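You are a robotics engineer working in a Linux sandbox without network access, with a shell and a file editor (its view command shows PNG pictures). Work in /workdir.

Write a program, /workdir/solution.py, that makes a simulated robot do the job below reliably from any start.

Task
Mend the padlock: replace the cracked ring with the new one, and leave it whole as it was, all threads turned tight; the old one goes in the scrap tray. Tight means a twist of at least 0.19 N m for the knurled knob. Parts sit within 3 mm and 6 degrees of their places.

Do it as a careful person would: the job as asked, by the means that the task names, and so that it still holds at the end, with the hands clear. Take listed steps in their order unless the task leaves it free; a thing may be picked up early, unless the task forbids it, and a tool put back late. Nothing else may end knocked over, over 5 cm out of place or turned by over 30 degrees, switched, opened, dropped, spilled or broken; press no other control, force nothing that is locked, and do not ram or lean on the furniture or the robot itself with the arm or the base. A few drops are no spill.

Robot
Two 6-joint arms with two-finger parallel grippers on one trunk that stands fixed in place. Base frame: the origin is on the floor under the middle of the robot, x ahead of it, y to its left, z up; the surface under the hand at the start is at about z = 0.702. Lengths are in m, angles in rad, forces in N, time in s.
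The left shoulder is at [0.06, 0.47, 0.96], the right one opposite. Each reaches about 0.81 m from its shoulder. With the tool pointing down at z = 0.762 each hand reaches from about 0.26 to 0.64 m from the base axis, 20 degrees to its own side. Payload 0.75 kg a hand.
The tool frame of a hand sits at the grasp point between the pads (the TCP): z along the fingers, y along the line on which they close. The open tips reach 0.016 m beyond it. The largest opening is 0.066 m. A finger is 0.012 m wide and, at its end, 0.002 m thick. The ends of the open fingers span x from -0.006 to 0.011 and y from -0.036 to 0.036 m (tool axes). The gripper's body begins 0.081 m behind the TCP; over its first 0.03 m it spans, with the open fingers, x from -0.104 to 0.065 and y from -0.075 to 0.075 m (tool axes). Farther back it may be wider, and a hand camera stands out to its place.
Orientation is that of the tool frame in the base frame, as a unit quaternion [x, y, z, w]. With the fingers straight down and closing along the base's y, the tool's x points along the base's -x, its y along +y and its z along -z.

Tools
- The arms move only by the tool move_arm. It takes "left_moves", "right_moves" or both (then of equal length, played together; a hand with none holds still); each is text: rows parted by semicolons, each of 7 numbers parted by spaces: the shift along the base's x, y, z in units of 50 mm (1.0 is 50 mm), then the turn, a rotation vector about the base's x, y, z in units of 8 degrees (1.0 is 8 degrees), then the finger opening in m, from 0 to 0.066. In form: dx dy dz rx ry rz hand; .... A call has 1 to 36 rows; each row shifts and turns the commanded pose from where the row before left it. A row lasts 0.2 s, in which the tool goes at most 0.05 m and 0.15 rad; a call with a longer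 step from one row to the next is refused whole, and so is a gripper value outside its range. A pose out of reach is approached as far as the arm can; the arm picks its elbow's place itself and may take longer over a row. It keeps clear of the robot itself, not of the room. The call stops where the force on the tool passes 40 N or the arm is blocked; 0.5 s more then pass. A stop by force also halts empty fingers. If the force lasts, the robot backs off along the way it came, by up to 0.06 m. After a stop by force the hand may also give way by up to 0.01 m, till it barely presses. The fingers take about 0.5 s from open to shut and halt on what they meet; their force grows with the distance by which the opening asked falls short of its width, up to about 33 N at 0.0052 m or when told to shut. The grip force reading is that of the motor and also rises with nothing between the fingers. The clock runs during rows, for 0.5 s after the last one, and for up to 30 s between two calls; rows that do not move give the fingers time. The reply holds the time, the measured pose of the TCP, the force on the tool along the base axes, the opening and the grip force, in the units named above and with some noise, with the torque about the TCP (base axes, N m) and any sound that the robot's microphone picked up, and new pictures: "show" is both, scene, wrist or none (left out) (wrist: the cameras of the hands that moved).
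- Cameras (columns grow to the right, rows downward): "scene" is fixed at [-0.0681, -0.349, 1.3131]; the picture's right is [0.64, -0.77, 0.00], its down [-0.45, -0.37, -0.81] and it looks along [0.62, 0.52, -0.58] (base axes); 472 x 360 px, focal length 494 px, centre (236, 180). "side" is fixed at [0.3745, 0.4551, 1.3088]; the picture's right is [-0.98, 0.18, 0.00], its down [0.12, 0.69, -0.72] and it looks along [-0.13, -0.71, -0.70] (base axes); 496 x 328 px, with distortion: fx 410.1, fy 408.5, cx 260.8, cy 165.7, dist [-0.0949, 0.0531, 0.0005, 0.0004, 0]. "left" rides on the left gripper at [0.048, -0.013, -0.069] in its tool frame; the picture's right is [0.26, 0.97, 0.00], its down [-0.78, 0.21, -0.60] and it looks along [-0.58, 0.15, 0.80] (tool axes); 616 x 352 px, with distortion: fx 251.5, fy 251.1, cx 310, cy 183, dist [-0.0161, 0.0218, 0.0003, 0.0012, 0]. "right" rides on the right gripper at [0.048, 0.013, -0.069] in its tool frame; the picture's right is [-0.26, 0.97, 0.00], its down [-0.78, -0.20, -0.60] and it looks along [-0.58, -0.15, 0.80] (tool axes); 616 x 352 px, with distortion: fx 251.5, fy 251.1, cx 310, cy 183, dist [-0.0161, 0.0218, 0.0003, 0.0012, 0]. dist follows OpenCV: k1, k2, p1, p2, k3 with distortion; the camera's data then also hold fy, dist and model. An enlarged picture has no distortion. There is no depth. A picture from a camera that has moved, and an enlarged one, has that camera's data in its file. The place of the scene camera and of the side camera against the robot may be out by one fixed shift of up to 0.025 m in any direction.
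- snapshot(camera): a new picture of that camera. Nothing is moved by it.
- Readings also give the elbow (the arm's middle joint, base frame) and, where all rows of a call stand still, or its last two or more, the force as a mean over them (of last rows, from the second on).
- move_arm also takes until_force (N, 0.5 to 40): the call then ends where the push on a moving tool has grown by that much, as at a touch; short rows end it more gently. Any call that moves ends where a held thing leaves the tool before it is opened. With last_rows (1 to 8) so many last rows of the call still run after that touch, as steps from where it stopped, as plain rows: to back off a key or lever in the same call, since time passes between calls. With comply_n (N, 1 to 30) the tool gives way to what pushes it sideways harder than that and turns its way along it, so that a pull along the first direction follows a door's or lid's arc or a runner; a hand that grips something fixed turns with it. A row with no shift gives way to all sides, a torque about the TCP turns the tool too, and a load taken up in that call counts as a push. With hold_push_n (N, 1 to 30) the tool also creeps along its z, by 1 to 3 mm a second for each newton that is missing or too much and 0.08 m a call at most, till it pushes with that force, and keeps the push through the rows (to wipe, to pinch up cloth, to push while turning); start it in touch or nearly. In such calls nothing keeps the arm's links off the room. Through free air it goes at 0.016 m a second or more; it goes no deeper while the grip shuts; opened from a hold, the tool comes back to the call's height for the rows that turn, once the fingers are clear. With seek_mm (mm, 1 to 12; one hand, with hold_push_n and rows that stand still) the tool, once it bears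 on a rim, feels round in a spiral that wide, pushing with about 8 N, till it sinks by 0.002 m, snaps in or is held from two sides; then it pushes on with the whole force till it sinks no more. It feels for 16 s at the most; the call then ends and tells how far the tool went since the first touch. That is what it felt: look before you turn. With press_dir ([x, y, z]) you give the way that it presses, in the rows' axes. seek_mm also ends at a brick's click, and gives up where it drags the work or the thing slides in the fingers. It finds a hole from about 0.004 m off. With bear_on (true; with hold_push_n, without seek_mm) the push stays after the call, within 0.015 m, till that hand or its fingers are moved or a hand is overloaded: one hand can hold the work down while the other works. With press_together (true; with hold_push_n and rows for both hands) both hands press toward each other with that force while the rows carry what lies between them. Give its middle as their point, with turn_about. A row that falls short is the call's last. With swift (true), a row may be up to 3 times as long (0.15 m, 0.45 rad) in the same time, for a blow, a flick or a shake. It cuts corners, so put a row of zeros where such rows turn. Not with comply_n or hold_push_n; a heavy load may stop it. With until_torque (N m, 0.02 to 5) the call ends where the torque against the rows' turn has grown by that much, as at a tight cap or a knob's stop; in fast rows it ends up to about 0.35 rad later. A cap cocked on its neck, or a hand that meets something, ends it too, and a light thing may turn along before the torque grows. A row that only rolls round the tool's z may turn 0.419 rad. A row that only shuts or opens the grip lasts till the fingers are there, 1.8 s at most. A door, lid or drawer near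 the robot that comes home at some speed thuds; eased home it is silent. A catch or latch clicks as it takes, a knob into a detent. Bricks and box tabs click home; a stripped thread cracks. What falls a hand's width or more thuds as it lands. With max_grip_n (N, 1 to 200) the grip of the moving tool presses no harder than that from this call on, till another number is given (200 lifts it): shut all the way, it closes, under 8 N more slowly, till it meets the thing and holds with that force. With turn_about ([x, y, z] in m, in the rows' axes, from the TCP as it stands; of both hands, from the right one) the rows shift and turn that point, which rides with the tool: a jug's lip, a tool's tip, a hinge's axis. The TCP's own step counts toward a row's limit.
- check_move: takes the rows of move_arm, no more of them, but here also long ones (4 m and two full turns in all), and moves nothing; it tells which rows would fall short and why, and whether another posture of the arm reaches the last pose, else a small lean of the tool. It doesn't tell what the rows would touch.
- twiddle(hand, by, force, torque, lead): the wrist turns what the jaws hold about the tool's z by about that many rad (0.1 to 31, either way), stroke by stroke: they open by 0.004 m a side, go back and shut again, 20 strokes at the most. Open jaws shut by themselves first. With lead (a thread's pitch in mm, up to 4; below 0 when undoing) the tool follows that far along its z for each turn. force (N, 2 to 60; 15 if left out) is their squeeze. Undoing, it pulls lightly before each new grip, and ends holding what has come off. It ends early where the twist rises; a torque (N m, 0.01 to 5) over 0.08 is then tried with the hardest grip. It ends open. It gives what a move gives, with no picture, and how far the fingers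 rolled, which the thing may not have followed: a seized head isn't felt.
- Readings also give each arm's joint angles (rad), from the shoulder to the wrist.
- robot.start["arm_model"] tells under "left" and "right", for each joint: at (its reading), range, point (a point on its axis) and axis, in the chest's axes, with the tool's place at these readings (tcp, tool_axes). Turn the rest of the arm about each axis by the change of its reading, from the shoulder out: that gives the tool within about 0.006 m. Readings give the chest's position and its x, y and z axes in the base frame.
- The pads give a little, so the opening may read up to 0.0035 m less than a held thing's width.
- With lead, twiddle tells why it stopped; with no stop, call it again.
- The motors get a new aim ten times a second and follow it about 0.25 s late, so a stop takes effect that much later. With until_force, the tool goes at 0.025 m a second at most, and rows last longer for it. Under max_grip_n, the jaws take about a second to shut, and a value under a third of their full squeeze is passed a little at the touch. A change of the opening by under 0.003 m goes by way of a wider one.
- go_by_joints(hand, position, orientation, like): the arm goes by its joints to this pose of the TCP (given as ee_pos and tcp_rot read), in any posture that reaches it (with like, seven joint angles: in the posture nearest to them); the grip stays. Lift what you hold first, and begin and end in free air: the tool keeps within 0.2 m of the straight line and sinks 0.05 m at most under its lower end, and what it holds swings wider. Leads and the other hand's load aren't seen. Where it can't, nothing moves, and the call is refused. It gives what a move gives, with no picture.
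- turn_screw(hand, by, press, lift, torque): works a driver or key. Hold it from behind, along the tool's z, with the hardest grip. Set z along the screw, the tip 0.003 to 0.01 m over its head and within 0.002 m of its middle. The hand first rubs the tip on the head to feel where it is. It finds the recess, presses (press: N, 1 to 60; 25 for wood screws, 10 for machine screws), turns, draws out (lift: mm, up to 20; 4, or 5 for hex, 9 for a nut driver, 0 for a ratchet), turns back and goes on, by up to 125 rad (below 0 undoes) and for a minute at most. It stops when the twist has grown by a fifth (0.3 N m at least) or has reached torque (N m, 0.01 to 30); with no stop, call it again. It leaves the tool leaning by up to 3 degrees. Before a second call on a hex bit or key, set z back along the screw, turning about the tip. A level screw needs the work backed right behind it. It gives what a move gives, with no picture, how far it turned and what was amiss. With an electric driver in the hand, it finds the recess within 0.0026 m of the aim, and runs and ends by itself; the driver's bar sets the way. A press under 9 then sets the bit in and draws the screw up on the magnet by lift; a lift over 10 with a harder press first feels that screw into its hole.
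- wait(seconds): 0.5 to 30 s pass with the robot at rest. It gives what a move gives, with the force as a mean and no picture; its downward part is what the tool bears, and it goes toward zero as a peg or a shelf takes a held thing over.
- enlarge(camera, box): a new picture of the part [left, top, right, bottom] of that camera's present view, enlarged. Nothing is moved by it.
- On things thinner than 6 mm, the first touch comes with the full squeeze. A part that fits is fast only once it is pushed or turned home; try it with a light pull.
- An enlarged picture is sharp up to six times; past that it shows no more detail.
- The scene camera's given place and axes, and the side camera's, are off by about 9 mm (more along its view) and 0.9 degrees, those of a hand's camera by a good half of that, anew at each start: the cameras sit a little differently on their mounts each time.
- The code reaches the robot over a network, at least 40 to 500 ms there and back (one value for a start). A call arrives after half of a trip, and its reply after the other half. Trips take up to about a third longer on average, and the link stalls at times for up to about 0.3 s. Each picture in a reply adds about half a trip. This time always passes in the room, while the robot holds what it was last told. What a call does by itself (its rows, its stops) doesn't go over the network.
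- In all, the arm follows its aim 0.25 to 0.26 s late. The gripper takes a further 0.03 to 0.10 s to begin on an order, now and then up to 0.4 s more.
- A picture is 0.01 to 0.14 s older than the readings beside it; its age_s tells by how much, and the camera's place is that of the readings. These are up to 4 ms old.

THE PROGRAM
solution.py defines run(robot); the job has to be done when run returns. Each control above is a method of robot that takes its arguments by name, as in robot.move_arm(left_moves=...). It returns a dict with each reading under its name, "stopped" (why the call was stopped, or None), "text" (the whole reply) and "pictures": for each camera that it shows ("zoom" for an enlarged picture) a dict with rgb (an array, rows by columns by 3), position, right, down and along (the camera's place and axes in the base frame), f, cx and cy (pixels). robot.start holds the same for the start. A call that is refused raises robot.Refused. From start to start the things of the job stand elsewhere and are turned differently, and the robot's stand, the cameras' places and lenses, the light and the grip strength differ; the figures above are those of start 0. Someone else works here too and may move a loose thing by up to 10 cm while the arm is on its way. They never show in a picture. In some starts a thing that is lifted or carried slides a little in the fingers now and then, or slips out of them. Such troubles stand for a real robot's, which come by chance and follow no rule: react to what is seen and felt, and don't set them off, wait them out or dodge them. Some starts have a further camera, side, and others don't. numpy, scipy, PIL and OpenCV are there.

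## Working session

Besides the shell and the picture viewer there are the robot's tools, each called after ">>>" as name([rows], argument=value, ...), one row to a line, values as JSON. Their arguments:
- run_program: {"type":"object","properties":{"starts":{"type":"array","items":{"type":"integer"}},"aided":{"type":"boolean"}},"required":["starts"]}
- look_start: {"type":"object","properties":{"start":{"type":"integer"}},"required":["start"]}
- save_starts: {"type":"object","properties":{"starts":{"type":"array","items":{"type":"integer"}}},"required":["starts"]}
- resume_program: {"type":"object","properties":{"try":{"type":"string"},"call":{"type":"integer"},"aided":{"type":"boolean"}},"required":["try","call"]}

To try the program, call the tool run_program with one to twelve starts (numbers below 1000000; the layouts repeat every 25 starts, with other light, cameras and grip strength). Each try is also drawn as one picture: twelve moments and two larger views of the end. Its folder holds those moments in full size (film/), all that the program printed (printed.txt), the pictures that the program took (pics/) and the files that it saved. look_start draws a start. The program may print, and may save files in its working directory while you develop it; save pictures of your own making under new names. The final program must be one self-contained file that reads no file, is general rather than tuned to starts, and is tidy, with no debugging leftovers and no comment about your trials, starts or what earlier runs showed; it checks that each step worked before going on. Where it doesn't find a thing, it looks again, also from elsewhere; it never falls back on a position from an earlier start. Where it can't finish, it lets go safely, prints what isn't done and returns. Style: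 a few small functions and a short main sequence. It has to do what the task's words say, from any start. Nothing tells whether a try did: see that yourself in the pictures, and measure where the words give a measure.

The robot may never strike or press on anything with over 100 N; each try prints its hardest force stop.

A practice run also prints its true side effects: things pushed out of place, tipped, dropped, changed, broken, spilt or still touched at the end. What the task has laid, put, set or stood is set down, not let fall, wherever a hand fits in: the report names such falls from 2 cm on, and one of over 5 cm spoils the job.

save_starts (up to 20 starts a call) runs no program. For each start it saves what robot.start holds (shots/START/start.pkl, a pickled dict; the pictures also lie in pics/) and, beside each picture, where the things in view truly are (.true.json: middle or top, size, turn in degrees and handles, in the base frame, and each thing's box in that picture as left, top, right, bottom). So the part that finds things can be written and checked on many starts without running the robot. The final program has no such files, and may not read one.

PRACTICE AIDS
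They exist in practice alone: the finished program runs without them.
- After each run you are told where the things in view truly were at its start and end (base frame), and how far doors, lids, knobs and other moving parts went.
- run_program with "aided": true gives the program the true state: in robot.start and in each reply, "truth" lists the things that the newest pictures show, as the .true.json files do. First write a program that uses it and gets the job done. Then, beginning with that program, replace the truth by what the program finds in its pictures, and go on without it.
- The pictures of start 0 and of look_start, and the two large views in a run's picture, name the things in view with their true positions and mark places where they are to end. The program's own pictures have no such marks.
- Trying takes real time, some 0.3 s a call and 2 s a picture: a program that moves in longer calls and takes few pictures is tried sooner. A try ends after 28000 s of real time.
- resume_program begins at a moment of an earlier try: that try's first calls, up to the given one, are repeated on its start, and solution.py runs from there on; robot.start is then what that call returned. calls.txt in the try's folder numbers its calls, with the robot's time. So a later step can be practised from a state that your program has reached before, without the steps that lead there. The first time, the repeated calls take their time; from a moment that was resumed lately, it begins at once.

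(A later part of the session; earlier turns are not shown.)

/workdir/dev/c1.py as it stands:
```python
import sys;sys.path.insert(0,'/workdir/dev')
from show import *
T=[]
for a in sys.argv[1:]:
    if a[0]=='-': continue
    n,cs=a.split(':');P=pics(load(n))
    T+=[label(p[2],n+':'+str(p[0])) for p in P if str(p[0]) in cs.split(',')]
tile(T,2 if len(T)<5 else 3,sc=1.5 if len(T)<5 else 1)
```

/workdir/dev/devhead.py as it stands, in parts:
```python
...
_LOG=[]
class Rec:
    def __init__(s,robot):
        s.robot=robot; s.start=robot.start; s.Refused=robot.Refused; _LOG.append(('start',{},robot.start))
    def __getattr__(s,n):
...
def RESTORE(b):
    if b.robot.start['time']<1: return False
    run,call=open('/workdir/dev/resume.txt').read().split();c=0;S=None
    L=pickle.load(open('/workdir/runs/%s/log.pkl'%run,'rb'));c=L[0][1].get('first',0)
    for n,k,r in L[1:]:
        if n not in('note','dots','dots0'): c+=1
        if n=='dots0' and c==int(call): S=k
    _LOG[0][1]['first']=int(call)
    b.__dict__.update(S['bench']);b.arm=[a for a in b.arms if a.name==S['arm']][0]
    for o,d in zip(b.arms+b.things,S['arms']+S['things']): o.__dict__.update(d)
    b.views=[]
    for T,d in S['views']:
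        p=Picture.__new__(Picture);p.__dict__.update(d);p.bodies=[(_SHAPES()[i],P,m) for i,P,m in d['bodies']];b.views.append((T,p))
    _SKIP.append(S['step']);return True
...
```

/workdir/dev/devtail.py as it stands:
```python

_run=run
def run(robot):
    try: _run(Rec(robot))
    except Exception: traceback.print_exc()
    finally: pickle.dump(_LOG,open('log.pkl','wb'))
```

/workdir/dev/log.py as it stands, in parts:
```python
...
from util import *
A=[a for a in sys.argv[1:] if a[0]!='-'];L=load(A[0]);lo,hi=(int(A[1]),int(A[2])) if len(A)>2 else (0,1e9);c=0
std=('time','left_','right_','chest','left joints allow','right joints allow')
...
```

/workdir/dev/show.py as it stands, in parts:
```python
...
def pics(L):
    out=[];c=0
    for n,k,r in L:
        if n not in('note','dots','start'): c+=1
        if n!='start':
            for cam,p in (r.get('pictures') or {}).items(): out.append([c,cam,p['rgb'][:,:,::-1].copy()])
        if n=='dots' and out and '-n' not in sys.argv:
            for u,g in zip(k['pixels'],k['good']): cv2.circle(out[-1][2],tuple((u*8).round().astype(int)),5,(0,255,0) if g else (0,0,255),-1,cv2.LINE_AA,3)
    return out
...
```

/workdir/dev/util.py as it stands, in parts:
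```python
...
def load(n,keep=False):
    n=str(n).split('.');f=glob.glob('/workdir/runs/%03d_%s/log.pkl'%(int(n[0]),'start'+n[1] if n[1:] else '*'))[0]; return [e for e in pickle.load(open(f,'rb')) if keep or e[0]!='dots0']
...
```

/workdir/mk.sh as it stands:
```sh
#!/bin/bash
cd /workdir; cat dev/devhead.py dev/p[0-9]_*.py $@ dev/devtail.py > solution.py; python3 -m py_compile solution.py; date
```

```bash
cd /workdir && python - <<'E'
s=open('dev/devhead.py').read()
s=s.replace("s.robot=robot; s.start=robot.start; s.Refused=robot.Refused; _LOG.append(('start',{},robot.start))",
"""s.robot=robot; s.start=robot.start; s.Refused=robot.Refused; s.resumed=robot.start['time']>1
        if s.resumed: s.start=pickle.load(open('/workdir/runs/%s/log.pkl'%open('/workdir/dev/resume.txt').read().split()[0],'rb'))[0][2]
        _LOG.append(('start',{},s.start))""")
s=s.replace("if b.robot.start['time']<1: return False","if not b.robot.resumed: return False")
open('dev/devhead.py','w').write(s)
for f in('log','show'):
    s=open(f'dev/{f}.py').read()
    s=s.replace("1e9);c=0","1e9);c=L[0][1].get('first',0)").replace("out=[];c=0","out=[];c=L[0][1].get('first',0)")
    open(f'dev/{f}.py','w').write(s)
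E
./mk.sh; python dev/mock.py 7 | tail -3
```

```text
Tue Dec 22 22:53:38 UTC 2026
7 l 3.5s sim 206s s(0,80) p(19,0) s(20,130) p(0,0) s(0,-114) p(-123,-50) p(19,130) p(0,80)  {'hit -3', 'hit -4', 'hit -5'}
```

>>> run_program(starts=[7,3,2,20], aided=true)

```text
start 7: the program ran to its end; ended at 150 s after 84 calls; force stops 0; side effects: none; picture: runs/010_start7/film.png
truly, at the start (base frame, m): letter ring middle [0.425, 0.15, 0.73], turned -90.0 degrees; letter ring middle [0.425, 0.15, 0.742], turned -90.0 degrees; letter ring middle [0.425, 0.15, 0.754], turned -90.0 degrees; new ring middle [0.302, 0.099, 0.708], turned 142.0 degrees; end plate middle [0.444, 0.15, 0.777], turned -90.0 degrees; knurled knob middle [0.425, 0.15, 0.792], turned -90.0 degrees; cracked ring middle [0.425, 0.15, 0.766], turned -90.0 degrees; scrap top [0.425, 0.035, 0.716], turned -90.0 degrees; scrap tray middle [0.425, 0.035, 0.723], turned -90.0 degrees; padlock frame middle [0.444, 0.15, 0.751], turned -90.0 degrees; mending board middle [0.425, 0.15, 0.711], turned -90.0 degrees
truly, at the end (base frame, m): letter ring middle [0.424, 0.15, 0.73], turned -89.0 degrees; letter ring middle [0.424, 0.15, 0.742], turned -89.0 degrees; letter ring middle [0.424, 0.15, 0.754], turned -89.0 degrees; new ring middle [0.302, 0.099, 0.708], turned 142.0 degrees; end plate middle [0.443, 0.15, 0.777], turned -89.0 degrees; knurled knob middle [0.641, 0.053, 0.716], turned -11.0 degrees; cracked ring middle [0.424, 0.15, 0.766], turned -89.0 degrees; scrap top [0.425, 0.032, 0.716], turned -93.0 degrees; padlock frame middle [0.443, 0.15, 0.751], turned -89.0 degrees; mending board middle [0.425, 0.15, 0.711], turned -90.0 degrees; scrap tray middle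 [0.425, 0.032, 0.723], turned -93.0 degrees; striped rag middle [0.82, 0.27, 0.956], its own corners [[0.787, 0.452, 0.942], [0.748, 0.144, 0.942], [0.916, 0.157, 0.942], [0.934, 0.344, 0.942]], 60% lying open; large screwdriver middle [0.791, 0.015, 0.955], turned 96.0 degrees
the knob is not where it should be; trying again
the knob is not where it should be; trying again
the knob is not where it should be; trying again
the knob is not where it should be; trying again
the knob is not where it should be; trying again
the knob is not where it should be; trying again
Traceback (most recent call last):
  File "solution.py", line 1118, in run
    try: _run(Rec(robot))
         ~~~~^^^^^^^^^^^^
  File "solution.py", line 1114, in run
    persist(bench, step, thing)
    ~~~~~~~^^^^^^^^^^^^^^^^^^^^
  File "solution.py", line 1104, in persist
    raise Trouble('no success with the %s' % thing.name)
<run_path>.Trouble: no success with the knob

start 3: the program ran to its end; ended at 478 s after 322 calls; force stops 0; side effects: none; picture: runs/010_start3/film.png
truly, at the start (base frame, m): letter ring middle [0.425, 0.1, 0.73], turned -90.0 degrees; letter ring middle [0.425, 0.1, 0.742], turned -90.0 degrees; letter ring middle [0.425, 0.1, 0.754], turned -90.0 degrees; new ring middle [0.494, 0.215, 0.718], turned 10.0 degrees; end plate middle [0.444, 0.1, 0.777], turned -90.0 degrees; knurled knob middle [0.425, 0.1, 0.792], turned -90.0 degrees; cracked ring middle [0.425, 0.1, 0.766], turned -90.0 degrees; scrap top [0.425, -0.015, 0.716], turned -90.0 degrees; scrap tray middle [0.425, -0.015, 0.723], turned -90.0 degrees; padlock frame middle [0.444, 0.1, 0.751], turned -90.0 degrees; mending board middle [0.425, 0.1, 0.711], turned -90.0 degrees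; striped rag middle [0.82, 0.22, 0.956], its own corners [[0.787, 0.402, 0.942], [0.748, 0.094, 0.942], [0.916, 0.107, 0.942], [0.934, 0.294, 0.942]], 60% lying open; cable lock middle [0.864, 0.374, 0.951], turned -98.0 degrees; steel tray middle [0.61, 0.575, 0.716], turned -88.0 degrees; short screwdriver middle [0.815, 0.096, 0.951], turned 78.0 degrees
truly, at the end (base frame, m): letter ring middle [0.426, 0.1, 0.73], turned -90.0 degrees; letter ring middle [0.426, 0.1, 0.742], turned -90.0 degrees; letter ring middle [0.426, 0.1, 0.754], turned -90.0 degrees; new ring middle [0.426, 0.1, 0.766], turned -90.0 degrees; end plate middle [0.444, 0.099, 0.777], turned -92.0 degrees; knurled knob middle [0.426, 0.1, 0.792], turned 117.0 degrees; cracked ring middle [0.428, -0.017, 0.722], turned 59.0 degrees; scrap top [0.425, -0.015, 0.716], turned -90.0 degrees; padlock frame middle [0.445, 0.1, 0.751], turned -91.0 degrees; mending board middle [0.425, 0.1, 0.711], turned -90.0 degrees; scrap tray middle [0.425, -0.015, 0.723], turned -90.0 degrees; short screwdriver middle [0.815, 0.096, 0.951], turned 78.0 degrees; studded bracket middle [0.816, 0.01, 0.956], turned -87.0 degrees; striped rag middle [0.82, 0.22, 0.956], its own corners [[0.787, 0.402, 0.942], [0.748, 0.094, 0.942], [0.916, 0.107, 0.942], [0.934, 0.294, 0.942]], 60% lying open; large screwdriver middle [0.791, -0.035, 0.955], turned 96.0 degrees
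the knob is not where it should be
the knob is not where it should be; trying again
stopped in row 9 (left hand): the torque grew by the amount asked; the commanded pose is now the measured one

start 2: the program ran to its end; ended at 277 s after 142 calls; force stops 0; side effects: pl body tipped; pl body was pushed out of place; picture: runs/010_start2/film.png
truly, at the start (base frame, m): letter ring middle [0.425, 0.15, 0.73], turned -90.0 degrees; letter ring middle [0.425, 0.15, 0.742], turned -90.0 degrees; letter ring middle [0.425, 0.15, 0.754], turned -90.0 degrees; new ring middle [0.419, 0.221, 0.718], turned -9.0 degrees; end plate middle [0.444, 0.15, 0.777], turned -90.0 degrees; knurled knob middle [0.425, 0.15, 0.792], turned -90.0 degrees; cracked ring middle [0.425, 0.15, 0.766], turned -90.0 degrees; scrap top [0.341, 0.132, 0.716], turned -176.0 degrees; scrap tray middle [0.341, 0.132, 0.723], turned -176.0 degrees; padlock frame middle [0.444, 0.15, 0.751], turned -90.0 degrees; mending board middle [0.425, 0.15, 0.711], turned -90.0 degrees
truly, at the end (base frame, m): letter ring middle [0.427, 0.146, 0.737], turned -180.0 degrees; letter ring middle [0.426, 0.134, 0.738], turned -178.0 degrees; letter ring middle [0.426, 0.122, 0.738], turned 179.0 degrees; new ring middle [0.419, 0.221, 0.718], turned -9.0 degrees; end plate middle [0.444, 0.098, 0.735], turned -176.0 degrees; knurled knob middle [0.425, 0.077, 0.738], turned 1.0 degrees; cracked ring middle [0.426, 0.109, 0.738], turned 149.0 degrees; scrap top [0.341, 0.132, 0.716], turned -176.0 degrees; padlock frame middle [0.445, 0.124, 0.735], turned -176.0 degrees; mending board middle [0.425, 0.151, 0.711], turned -90.0 degrees; scrap tray middle [0.341, 0.132,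 0.723], turned -176.0 degrees; short screwdriver middle [0.815, 0.146, 0.951], turned 78.0 degrees; studded bracket middle [0.816, 0.06, 0.956], turned -87.0 degrees; striped rag middle [0.82, 0.27, 0.956], its own corners [[0.787, 0.452, 0.942], [0.748, 0.144, 0.942], [0.916, 0.157, 0.942], [0.934, 0.344, 0.942]], 60% lying open; large screwdriver middle [0.791, 0.015, 0.955], turned 96.0 degrees; studded bracket middle [0.868, 0.09, 0.956], turned -71.0 degrees
stopped in row 11 (left hand): the held thing left the tool; the commanded pose is now the measured one; trying again
the knob is not to be found; trying again
the knob is not to be found; trying again
the end plate is not where it should be; trying again
the end plate is not to be found; trying again
the end plate is not where it should be; trying again
the end plate is not where it should be; trying again
the end plate is not where it should be; trying again
the end plate is not where it should be; trying again
Traceback (most recent call last):
  File "solution.py", line 1118, in run
    try: _run(Rec(robot))
         ~~~~^^^^^^^^^^^^
  File "solution.py", line 1114, in run
    persist(bench, step, thing)
    ~~~~~~~^^^^^^^^^^^^^^^^^^^^
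  File "solution.py", line 1104, in persist
    raise Trouble('no success with the %s' % thing.name)
<run_path>.Trouble: no success with the end plate

start 20: the program ran to its end; ended at 185 s after 120 calls; force stops 0; side effects: none; picture: runs/010_start20/film.png
truly, at the start (base frame, m): letter ring middle [0.475, 0.05, 0.73], turned -90.0 degrees; letter ring middle [0.475, 0.05, 0.742], turned -90.0 degrees; letter ring middle [0.475, 0.05, 0.754], turned -90.0 degrees; new ring middle [0.482, 0.226, 0.715], turned -139.0 degrees; end plate middle [0.494, 0.05, 0.777], turned -90.0 degrees; knurled knob middle [0.475, 0.05, 0.792], turned -90.0 degrees; cracked ring middle [0.475, 0.05, 0.766], turned -90.0 degrees; scrap top [0.475, -0.065, 0.716], turned -90.0 degrees; padlock frame middle [0.494, 0.05, 0.751], turned -90.0 degrees; mending board middle [0.475, 0.05, 0.711], turned -90.0 degrees; scrap tray middle [0.475, -0.065, 0.723], turned -90.0 degrees
truly, at the end (base frame, m): letter ring middle [0.473, 0.054, 0.734], turned -90.0 degrees; letter ring middle [0.473, 0.057, 0.745], turned -90.0 degrees; letter ring middle [0.473, 0.06, 0.757], turned -91.0 degrees; new ring middle [0.481, 0.228, 0.715], turned -140.0 degrees; end plate middle [0.491, 0.066, 0.779], turned -90.0 degrees; knurled knob middle [0.473, 0.07, 0.801], turned 128.0 degrees; cracked ring middle [0.473, 0.063, 0.769], turned -91.0 degrees; scrap top [0.474, -0.064, 0.716], turned -90.0 degrees; padlock frame middle [0.492, 0.059, 0.754], turned -90.0 degrees; mending board middle [0.473, 0.051, 0.711], turned -90.0 degrees; scrap tray middle [0.474, -0.064, 0.723], turned -90.0 degrees; striped rag middle [0.87, 0.17, 0.956], its own corners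 [[0.837, 0.352, 0.942], [0.798, 0.044, 0.942], [0.966, 0.057, 0.942], [0.984, 0.244, 0.942]], 60% lying open; large screwdriver middle [0.841, -0.085, 0.955], turned 96.0 degrees
something is in the way of the hand; trying again
something is in the way of the hand; trying again
stopped in row 8 (left hand): the held thing left the tool; the commanded pose is now the measured one; trying again
the knob is not where it should be; trying again
the knob is not where it should be; trying again
the knob is not where it should be; trying again
Traceback (most recent call last):
  File "solution.py", line 1118, in run
    try: _run(Rec(robot))
         ~~~~^^^^^^^^^^^^
  File "solution.py", line 1114, in run
    persist(bench, step, thing)
    ~~~~~~~^^^^^^^^^^^^^^^^^^^^
  File "solution.py", line 1104, in persist
    raise Trouble('no success with the %s' % thing.name)
<run_path>.Trouble: no success with the knob
```

```bash
cd /workdir; python dev/log.py 10.7 26 62 -q -t | grep -v -e follow -e learn -e '# frame' | sed 's/new \[[^|]*|//; s/cracked \[[^|]*|//' | cut -c1-200; echo; python dev/log.py 10.2 26 60 -q -t | grep -v -e follow -e learn -e '# frame' | sed 's/new \[[^|]*|//; s/cracked \[[^|]*|//'| cut -c1-200; echo;  python dev/log.py 10.20 8 110 -q -t | grep -v -e follow -e learn -e '# frame'| sed 's/new \[[^|]*|//; s/cracked \[[^|]*|//' | cut -c1-200
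```

```text
26      T  plate [0.444, 0.15, 0.777] -89.0/0 | knob [0.425, 0.149, 0.795] 83.0/0 |  frame [0.444, 0.15, 0.751] -89.0/0
26   # inspect thing=knob step=[-0.3 -0.5 -0.3][-0. -0. -0.] share=0.7652 T=[-0.2 -0.6 83.8] yaw 0.0 tilt 0.0
33      T  plate [0.444, 0.15, 0.777] -89.0/0 | knob [0.425, 0.149, 0.796] 21.0/0 |  frame [0.444, 0.15, 0.751] -89.0/0
33   # inspect thing=knob step=[ 0.1 -0.1  0.2][-0. -0. -0.] share=0.7295 T=[-0.  -0.7 85. ] yaw 0.0 tilt 0.0
37      T  plate [0.444, 0.15, 0.777] -89.0/0 | knob [0.425, 0.149, 0.797] -42.0/0 |  frame [0.444, 0.15, 0.751] -89.0/0
37   # inspect thing=knob step=[ 0.1 -0.   0.1][-0. -0. -0.] share=0.7398 T=[ 0.1 -0.7 86.2] yaw -0.0 tilt 0.0
39   # pull step=[-0.5  0.6  0.1][0.1 0.2 0.2]
40   # pull step=[-0.4  1.   0.6][ 0.2  0.2 -0.2]
43      T  plate [0.444, 0.15, 0.777] -89.0/0 | knob [0.425, 0.149, 0.798] -106.0/0 |  frame [0.444, 0.15, 0.751] -89.0/0
43   # inspect thing=knob step=[ 0.3  0.  -0.1][ 0. -0.  0.] share=0.7177 T=[ 0.4 -0.7 87.1] yaw 0.0 tilt 0.0
45   # pull step=[-1.   1.6  0.2][0.4 0.3 0.6]
46   # pull step=[-1.3  1.6  0.8][0.5 0.4 0.1]
49      T  plate [0.444, 0.149, 0.777] -90.0/0 | knob [0.425, 0.149, 0.799] -169.0/0 |  frame [0.444, 0.149, 0.751] -90.0/0
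49   # inspect thing=knob step=[-0.2  0.  -0.2][ 0. -0.  0.] share=0.7377 T=[ 0.3 -0.7 88. ] yaw 0.0 tilt 0.0
52   # pull step=[-0.  -0.2  4.4][0.1 0.3 0.5]
53      T  plate [0.443, 0.15, 0.777] -89.0/0 | knob [0.425, 0.148, 0.805] 128.0/0 |  frame [0.443, 0.15, 0.751] -89.0/0
56      T  plate [0.443, 0.15, 0.777] -89.0/0 | knob [0.641, 0.053, 0.716] -11.0/90 |  frame [0.443, 0.15, 0.751] -89.0/0
56   # inspect thing=knob step=[ 2.   6.6 -1.1][-0.  0. -0.] share=0.3689 T=[ 2.3  5.9 87.9] yaw -0.0 tilt 0.0
56   # TROUBLE why=the knob is not where it should be
59   # STEP step=unscrew thing=knob
61      T  plate [0.443, 0.15, 0.777] -89.0/0 | knob [0.641, 0.053, 0.716] -11.0/90 |  frame [0.443, 0.15, 0.751] -89.0/0
61   # inspect thing=knob step=[ 4.4 -0.7 -3.6][ 0. -0. -0.] share=0.4608 T=[ 4.7 -1.3 85.4] yaw -0.0 tilt 0.0
61   # TROUBLE why=the knob is not where it should be

27      T  plate [0.443, 0.15, 0.777] -88.0/0 | knob [0.425, 0.15, 0.796] 19.0/0 |  frame [0.444, 0.15, 0.751] -89.0/0
27   # inspect thing=knob step=[ 0.2 -0.2 -0.3][ 0. -0.  0.] share=0.7818 T=[-0.5 -1.4 84.3] yaw 0.0 tilt 0.0
31      T  plate [0.444, 0.15, 0.777] -89.0/0 | knob [0.425, 0.15, 0.797] -45.0/0 |  frame [0.444, 0.15, 0.751] -89.0/0
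31   # inspect thing=knob step=[ 0.1 -0.  -0. ][ 0. -0. -0.] share=0.7143 T=[-0.5 -1.5 85.3] yaw -0.0 tilt 0.0
35      T  plate [0.444, 0.151, 0.777] -89.0/0 | knob [0.425, 0.15, 0.798] -109.0/0 |  frame [0.444, 0.15, 0.751] -89.0/0
35   # inspect thing=knob step=[-0.1 -0.  -0.2][ 0. -0.  0.] share=0.7339 T=[-0.6 -1.5 86.1] yaw 0.0 tilt 0.0
39   # pull step=[-0.5  0.9  0.6][0.3 0.3 0.5]
40   # pull step=[-0.6  1.   1. ][ 0.4  0.3 -0.3]
43      T  plate [0.443, 0.15, 0.777] -90.0/0 | knob [0.424, 0.149, 0.799] -174.0/0 |  frame [0.443, 0.15, 0.751] -89.0/0
43   # inspect thing=knob step=[-0.  -0.2  0.3][ 0. -0. -0.] share=0.7167 T=[-0.6 -1.7 87.5] yaw -0.0 tilt 0.0
46   # pull step=[-0.3  0.1  4.4][-0.  -0.   0.4]
47      T  plate [0.443, 0.15, 0.777] -89.0/0 | knob [0.424, 0.149, 0.804] 123.0/0 |  frame [0.443, 0.15, 0.751] -89.0/0
48   # STEP step=set_aside thing=knob
49 move_arm 105.7 l [0.4241, 0.097, 0.8004] F [2.7, -3.4, -1.5] M [-0.04, 0.02, 0.01] g 0.0 23.0 j3 1.25 j6 1.78 stopped in row 11 (left hand): the held thing left the tool; the commanded pose is now 
49   # TROUBLE why=stopped in row 11 (left hand): the held thing left the tool; the commanded pose is now the measured one
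52   # STEP step=set_aside thing=knob
54      T  plate [0.444, 0.098, 0.735] -176.0/89 | knob [0.425, 0.077, 0.738] 1.0/89 |  frame [0.445, 0.124, 0.735] -176.0/89
54   # inspect thing=knob step=[-2.   2.1 -1.1][-13.9  -5.6   1.8] share=0.56 T=[ -4.3 -54.3   9.9] yaw -50.2 tilt 14.9
56      T  plate [0.444, 0.098, 0.735] -176.0/89 | knob [0.425, 0.077, 0.738] 1.0/89 |  frame [0.445, 0.124, 0.735] -176.0/89
56   # match thing=knob score=0 T=[-299.6 -299.6   11. ] yaw -90.0 tilt 0.0
58      T  plate [0.444, 0.098, 0.735] -176.0/89 | knob [0.425, 0.077, 0.738] 1.0/89 |  frame [0.445, 0.124, 0.735] -176.0/89
58   # match thing=knob score=0 T=[-299.6 -299.6   11. ] yaw -90.0 tilt 0.0
60      T  plate [0.444, 0.098, 0.735] -176.0/89 | knob [0.425, 0.077, 0.738] 1.0/89 |  frame [0.445, 0.124, 0.735] -176.0/89
60   # match thing=knob score=0 T=[-299.6 -299.6   11. ] yaw -90.0 tilt 0.0

9      T  plate [0.494, 0.05, 0.777] -90.0/0 | knob [0.475, 0.05, 0.792] -90.0/0 |  frame [0.494, 0.05, 0.751] -90.0/0
9   # inspect thing=knob step=[-0.  -0.1  0.7][-0. -0.  0.] share=0.7238 T=[-0.  -0.1 80.7] yaw 0.0 tilt 0.0
17      T  plate [0.493, 0.05, 0.777] -89.0/0 | knob [0.475, 0.05, 0.793] -153.0/0 |  frame [0.494, 0.05, 0.751] -89.0/0
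17   # inspect thing=knob step=[-0.8 -0.  -0.4][ 0. -0.  0.] share=0.7344 T=[-0.8 -0.1 81.4] yaw 0.0 tilt 0.0
22      T  plate [0.493, 0.049, 0.777] -92.0/0 | knob [0.474, 0.05, 0.794] 144.0/0 |  frame [0.493, 0.049, 0.751] -90.0/0
22   # inspect thing=knob step=[-0.2  0.1 -0.1][-0. -0. -0.] share=0.7029 T=[-1.   0.  82.3] yaw 0.0 tilt 0.0
30   # TROUBLE why=something is in the way of the hand
33   # STEP step=unscrew thing=knob
35      T  plate [0.493, 0.05, 0.777] -92.0/0 | knob [0.474, 0.05, 0.794] 144.0/0 |  frame [0.493, 0.049, 0.751] -90.0/0
35   # inspect thing=knob step=[ 0.3 -0.3  0.1][-0. -0.  0.] share=0.7333 T=[-0.8 -0.2 82.4] yaw 0.0 tilt 0.0
41      T  plate [0.493, 0.049, 0.777] -90.0/0 | knob [0.474, 0.049, 0.795] 82.0/0 |  frame [0.493, 0.049, 0.751] -90.0/0
41   # inspect thing=knob step=[-0.3  0.  -0. ][-0. -0. -0.] share=0.6957 T=[-1.  -0.2 83.4] yaw -0.0 tilt 0.0
48      T  plate [0.493, 0.05, 0.777] -89.0/0 | knob [0.475, 0.05, 0.796] 19.0/0 |  frame [0.494, 0.05, 0.751] -89.0/0
48   # inspect thing=knob step=[0.3 0.4 0.2][-0. -0. -0.] share=0.7109 T=[-0.8  0.2 84.6] yaw -0.0 tilt 0.0
53      T  plate [0.493, 0.05, 0.777] -89.0/0 | knob [0.474, 0.05, 0.797] -44.0/0 |  frame [0.493, 0.05, 0.751] -89.0/0
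53   # inspect thing=knob step=[-0.3  0.2 -0.3][-0. -0. -0.] share=0.6788 T=[-1.   0.4 85.4] yaw -0.0 tilt 0.0
58      T  plate [0.493, 0.05, 0.777] -89.0/0 | knob [0.474, 0.05, 0.798] -106.0/0 |  frame [0.493, 0.05, 0.751] -89.0/0
58   # inspect thing=knob step=[-0.2  0.   0.4][-0. -0.  0.] share=0.7308 T=[-1.3  0.4 86.8] yaw -0.0 tilt 0.0
66   # TROUBLE why=something is in the way of the hand
69   # STEP step=unscrew thing=knob
71      T  plate [0.493, 0.05, 0.777] -89.0/0 | knob [0.474, 0.05, 0.798] -106.0/0 |  frame [0.493, 0.05, 0.751] -89.0/0
71   # inspect thing=knob step=[ 0.7 -0.2  0.5][-0. -0. -0.] share=0.6944 T=[-0.5  0.2 87.3] yaw -0.0 tilt 0.0
82   # pull step=[-0.5  0.7  2.9][0.2 0.2 0.3]
83   # pull step=[-0.4  0.7  3. ][0.2 0.2 0.1]
86      T  plate [0.492, 0.05, 0.777] -89.0/0 | knob [0.473, 0.051, 0.799] -168.0/0 |  frame [0.492, 0.051, 0.751] -90.0/0
86   # inspect thing=knob step=[-0.8  1.  -0.6][-0. -0. -0.] share=0.6838 T=[-1.3  1.2 87.7] yaw -0.0 tilt 0.0
90   # pull step=[-0.4  1.   5. ][0.4 0.  0.3]
91      T  plate [0.492, 0.052, 0.777] -90.0/0 | knob [0.473, 0.052, 0.806] 129.0/1 |  frame [0.492, 0.052, 0.751] -90.0/0
94      T  plate [0.492, 0.052, 0.777] -90.0/0 | knob [0.473, 0.052, 0.799] 129.0/0 |  frame [0.492, 0.052, 0.751] -90.0/0
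94   # inspect thing=knob step=[-0.2  0.6 -0.7][ 0. -0. -0.] share=0.6512 T=[-1.5  1.8 88. ] yaw -0.0 tilt 0.0
102 move_arm 162.6 l [0.4673, 0.0486, 0.8052] F [-1.2, 1.5, 0.3] M [0.0, -0.04, 0.02] g 0.0 25.9 j3 0.67 j6 -0.84 stopped in row 8 (left hand): the held thing left the tool; the commanded pose is now 
102   # TROUBLE why=stopped in row 8 (left hand): the held thing left the tool; the commanded pose is now the measured one
105   # STEP step=unscrew thing=knob
107      T  plate [0.491, 0.066, 0.779] -90.0/13 | knob [0.473, 0.07, 0.801] 128.0/13 |  frame [0.492, 0.059, 0.754] -90.0/13
107   # inspect thing=knob step=[ 0.7  6.5 -1.1][-0. -0.  0.] share=0.4234 T=[-0.8  8.3 86.8] yaw -0.0 tilt 0.0
107   # TROUBLE why=the knob is not where it should be
110   # STEP step=unscrew thing=knob
```

```bash
cd /workdir && python dev/log.py 10.2 44 49 -m | cut -c1-200; python dev/log.py 10.7 52 54 | grep pulled; echo;  python dev/log.py 10.20 21 30 -m | cut -c1-200; echo; python dev/log.py 10.20 91 102 -m | cut -c1-200; python dev/c1.py 10.2:47,54 10.7:53 10.20:91,94,107
```

```text
44 move_arm 96.7 l [0.4255, 0.1521, 0.8073] F [-0.4, 0.5, -1.2] M [-0.04, -0.04, 0.06] g 0.0404 0.0 j3 1.46 j6 -2.56  
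44   # follow miss=[-0.8 -0.5 -0.5][ 0.1 -0.1  0.1] err=[ 2.4 -0.1  2.1 -1.7 -2.3  5. ] sag=[  0.2 -19.5 -10.2   0.6   0.6  -2.6]
44   # settle miss=[-0.8 -0.5 -0.5][ 0.1 -0.1  0.1]
45 move_arm 100.3 l [0.4255, 0.1513, 0.8083] F [-1.1, -0.9, -0.2] M [-0.01, 0.0, 0.0] g 0.0252 33.0 j3 1.46 j6 2.63  
46 move_arm 101.4 l [0.4252, 0.1514, 0.8127] F [0.5, -0.5, -2.5] M [0.02, -0.01, -0.01] g 0.0252 33.1 j3 1.46 j6 2.64  
46   # follow miss=[ 0.3 -0.1  0.6][ 0.   0.  -0.4] err=[-0.2  0.3 -2.9 -0.1  3.3 -7.1] sag=[  0.2 -19.5 -10.2   0.6   0.6  -2.6]
46   # pull step=[-0.3  0.1  4.4][-0.  -0.   0.4]
47   # pulled stays=0.623 follows=0.496
48 move_arm 102.8 l [0.4252, 0.1516, 0.8242] F [-0.4, 0.1, -1.6] M [-0.07, -0.02, 0.0] g 0.0253 33.0 j3 1.45 j6 2.64  
48   # follow miss=[ 0.  -0.2  0.5][-0. -0. -0.] err=[ 0.2 -0.8 -0.3  0.2  0.3 -0.2] sag=[  0.2 -20.  -10.3   0.6   0.6  -2.6]
48   # STEP step=set_aside thing=knob
49 move_arm 105.7 l [0.4241, 0.097, 0.8004] F [2.7, -3.4, -1.5] M [-0.04, 0.02, 0.01] g 0.0 23.0 j3 1.25 j6 1.78 stopped in row 11 (left hand): the held thing left the tool; the commanded pose is now 
49   # TROUBLE why=stopped in row 11 (left hand): the held thing left the tool; the commanded pose is now the measured one
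53   # pulled stays=0.437 follows=0.5902

21 move_arm 50.3 l [0.4752, 0.0538, 0.7957] F [-3.5, 3.2, 0.5] M [-0.04, -0.06, 0.02] g 0.0405 0.1 j3 0.65 j6 -2.60  
22   # learn step=[ 0.2  0.3 -0.2][ 0.1 -0.   0. ] share=0.8837
22   # frame T=[0. 0. 0.] yaw 0.0 tilt 0.0 share=0
22   # inspect thing=knob step=[-0.2  0.1 -0.1][-0. -0. -0.] share=0.7029 T=[-1.   0.  82.3] yaw 0.0 tilt 0.0
22   # settle miss=[-0.7 -3.5  5.3][-0.3 -0.4 -1.7]
23 move_arm 51.8 l [0.4769, 0.048, 0.8071] F [-0.3, 0.7, -1.9] M [-0.02, -0.03, 0.05] g 0.0405 0.1 j3 0.61 j6 -2.62  
23   # follow miss=[-2.4  2.2 -6.1][0.3 0.4 0. ] err=[  0.   -5.3  31.1   0.5 -17.1   0.3] sag=[ -0.6 -25.    0.5   0.6   0.9  -0.5]
23   # settle miss=[-2.4  2.2 -6.1][0.3 0.4 0. ]
24 move_arm 53.0 l [0.4713, 0.0535, 0.7974] F [-0.5, -0.2, -0.5] M [-0.01, -0.01, 0.0] g 0.0405 0.2 j3 0.65 j6 -2.62  
24   # follow miss=[ 3.2 -3.3  3.6][-0.8 -0.8  0. ] err=[ -0.2   1.4 -14.9   0.5  -5.7   0.3] sag=[ -0.6 -24.2  -8.4   0.6   0.3  -0.5]
24   # settle miss=[ 3.2 -3.3  3.6][-0.8 -0.8  0. ]
25 move_arm 54.0 l [0.4765, 0.0477, 0.8046] F [3.4, -2.4, -0.9] M [0.06, 0.0, 0.02] g 0.0405 0.0 j3 0.63 j6 -2.62  
25   # follow miss=[-2.   2.5 -3.6][0.6 0.6 0.3] err=[-0.7  1.5  9.2  0.3  3.4  4.3] sag=[ -0.6 -24.2  -2.9   0.6   0.6  -0.5]
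25   # settle miss=[-2.   2.5 -3.6][0.6 0.6 0.3]
26 move_arm 55.0 l [0.4716, 0.053, 0.7948] F [3.6, -5.2, 0.9] M [-0.06, 0.02, -0.05] g 0.0405 0.8 j3 0.67 j6 -2.62  
26   # follow miss=[ 2.9 -2.8  6.2][-0.6 -0.5 -0. ] err=[ -0.4   2.7 -26.2   0.4  10.4  -0.7] sag=[ -0.6 -24.2 -18.6   0.6   1.7  -0.7]
26   # settle miss=[ 2.9 -2.8  6.2][-0.6 -0.5 -0. ]
27 move_arm 56.1 l [0.4758, 0.0487, 0.8043] F [-4.7, 3.8, -0.2] M [0.0, -0.02, 0.04] g 0.0405 0.1 j3 0.62 j6 -2.62  
27   # follow miss=[-1.3  1.5 -3.3][0.2 0.3 0. ] err=[-1.  -2.7 16.5  2.2 -8.  -0.7] sag=[ -0.6 -25.7  -8.7   0.6   0.9  -0.7]
27   # settle miss=[-1.3  1.5 -3.3][0.2 0.3 0. ]
28 move_arm 57.1 l [0.4728, 0.051, 0.7979] F [5.5, -5.2, -0.6] M [0.06, 0.01, 0.03] g 0.0405 0.0 j3 0.66 j6 -2.62  
28   # follow miss=[ 1.7 -0.8  3.1][-0.1 -0.2 -0. ] err=[ -0.6   4.1 -18.6  -1.7  11.1  -0.7] sag=[ -0.6 -23.3 -19.9   0.5   2.   -0.7]
28   # settle miss=[ 1.7 -0.8  3.1][-0.1 -0.2 -0. ]
29 move_arm 58.2 l [0.4752, 0.0485, 0.8049] F [-3.2, 5.0, -0.7] M [-0.05, -0.04, 0.03] g 0.0405 0.1 j3 0.63 j6 -2.62  
29   # follow miss=[-0.7  1.7 -3.9][ 0.4  0.2 -0. ] err=[-0.4  2.8  7.7 -2.6 -3.  -0.7] sag=[ -0.6 -21.6 -15.3   0.5   1.7  -0.7]
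29   # settle miss=[-0.7  1.7 -3.9][ 0.4  0.2 -0. ]
30 move_arm 59.2 l [0.4728, 0.0515, 0.7963] F [1.1, -1.2, -0.5] M [0.0, 0.05, 0.02] g 0.0405 0.1 j3 0.66 j6 -2.62  
30   # follow miss=[ 1.7 -1.2  4.7][-0.2 -0.3 -0. ] err=[ -0.1   1.2 -18.1  -1.5  11.1  -0.7] sag=[ -0.6 -20.9 -26.1   0.3   2.8  -0.7]
30   # TROUBLE why=something is in the way of the hand

91   # pulled stays=0.3147 follows=0.5282
92 move_arm 149.1 l [0.4732, 0.053, 0.8066] F [3.7, -4.8, -2.1] M [0.02, -0.1, -0.03] g 0.0258 33.0 j3 0.68 j6 2.57  
93 move_arm 152.7 l [0.473, 0.0525, 0.8099] F [1.4, -1.0, -1.3] M [-0.05, 0.01, 0.05] g 0.0398 0.1 j3 0.67 j6 -2.60  
94   # learn step=[-0.  -0.3 -0. ][-0.   0.   0.1] share=0.8958
94   # frame T=[0. 0. 0.] yaw 0.0 tilt 0.0 share=0
94   # inspect thing=knob step=[-0.2  0.6 -0.7][ 0. -0. -0.] share=0.6512 T=[-1.5  1.8 88. ] yaw -0.0 tilt 0.0
94   # settle miss=[-0.3 -0.3 -3.4][ 0.1  0.3 -1. ]
95 move_arm 154.1 l [0.4732, 0.0523, 0.8103] F [-4.6, 4.8, 0.1] M [0.0, -0.05, 0.03] g 0.0398 0.0 j3 0.66 j6 -2.62  
95   # follow miss=[-0.5 -0.2 -3.8][0.  0.3 0. ] err=[-0.4  8.6 -4.2  3.5 -0.1 -0.8] sag=[ -0.6 -24.8  -5.9   0.7  -2.2  -1.1]
95   # settle miss=[-0.5 -0.2 -3.8][0.  0.3 0. ]
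96 move_arm 155.2 l [0.4725, 0.0521, 0.8078] F [-3.8, 4.8, 0.4] M [-0.02, -0.04, 0.03] g 0.0398 0.0 j3 0.65 j6 -2.62  
96   # follow miss=[ 0.2  0.  -1.3][-0.2 -0.1  0.1] err=[-0.7 -1.9  8.1  1.3 -9.   1.2] sag=[ -0.6 -26.   -1.    0.8  -2.6  -1.1]
96   # settle miss=[ 0.2  0.  -1.3][-0.2 -0.1  0.1]
97 move_arm 156.3 l [0.471, 0.0537, 0.8012] F [2.2, -2.5, -0.1] M [0.04, 0.01, 0.04] g 0.0398 0.1 j3 0.67 j6 -2.62  
97   # follow miss=[ 1.7 -1.5  5.3][-0.3 -0.4  0.1] err=[ -0.1  -2.3 -13.2  -0.4   6.8   1.2] sag=[ -0.6 -26.   -8.9   0.8  -1.9  -1.1]
97   # settle miss=[ 1.7 -1.5  5.3][-0.3 -0.4  0.1]
98 move_arm 157.3 l [0.4735, 0.0504, 0.811] F [-1.3, 0.4, -1.6] M [-0.03, -0.04, 0.01] g 0.0398 0.0 j3 0.64 j6 -2.62  
98   # follow miss=[-0.8  1.7 -4.5][0.2 0.2 0.1] err=[ -0.9  -1.6  18.3  -0.7 -12.    1.2] sag=[ -0.6 -26.9   2.1   0.8  -3.2  -1.1]
98   # settle miss=[-0.8  1.7 -4.5][0.2 0.2 0.1]
99 move_arm 158.3 l [0.471, 0.0534, 0.8029] F [2.7, -2.5, -0.3] M [-0.04, -0.03, 0.04] g 0.0398 0.1 j3 0.67 j6 -2.62  
99   # follow miss=[ 1.7 -1.2  3.6][-0.3 -0.4  0.1] err=[-0.4 -1.1 -9.9 -0.5  2.7  1.2] sag=[ -0.6 -26.9  -3.9   0.8  -2.9  -1.1]
99   # settle miss=[ 1.7 -1.2  3.6][-0.3 -0.4  0.1]
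100 move_arm 159.3 l [0.4735, 0.0513, 0.81] F [-1.8, 1.3, -0.6] M [-0.07, 0.0, -0.01] g 0.0398 0.0 j3 0.64 j6 -2.62  
100   # follow miss=[-0.8  0.8 -3.5][0.  0.2 0.1] err=[ -0.5  -1.   13.9   1.4 -10.5   1.2] sag=[ -0.6 -26.9   4.4   0.8  -3.9  -1.1]
100   # settle miss=[-0.8  0.8 -3.5][0.  0.2 0.1]
101 move_arm 160.3 l [0.4718, 0.0527, 0.8071] F [1.4, -1.0, 0.5] M [0.05, -0.01, -0.04] g 0.0398 0.0 j3 0.65 j6 -2.62  
101   # follow miss=[ 0.9 -0.5 -0.6][-0.2 -0.3 -0. ] err=[-0.3 -0.5  3.2 -0.5 -8.6 -0.8] sag=[ -0.6 -26.9   6.3   0.8  -4.8  -1.1]
101   # settle miss=[ 0.9 -0.6 -0.6][-0.2 -0.3 -0. ]
102 move_arm 162.6 l [0.4673, 0.0486, 0.8052] F [-1.2, 1.5, 0.3] M [0.0, -0.04, 0.02] g 0.0 25.9 j3 0.67 j6 -0.84 stopped in row 8 (left hand): the held thing left the tool; the commanded pose is now 
102   # TROUBLE why=stopped in row 8 (left hand): the held thing left the tool; the commanded pose is now the measured one
```

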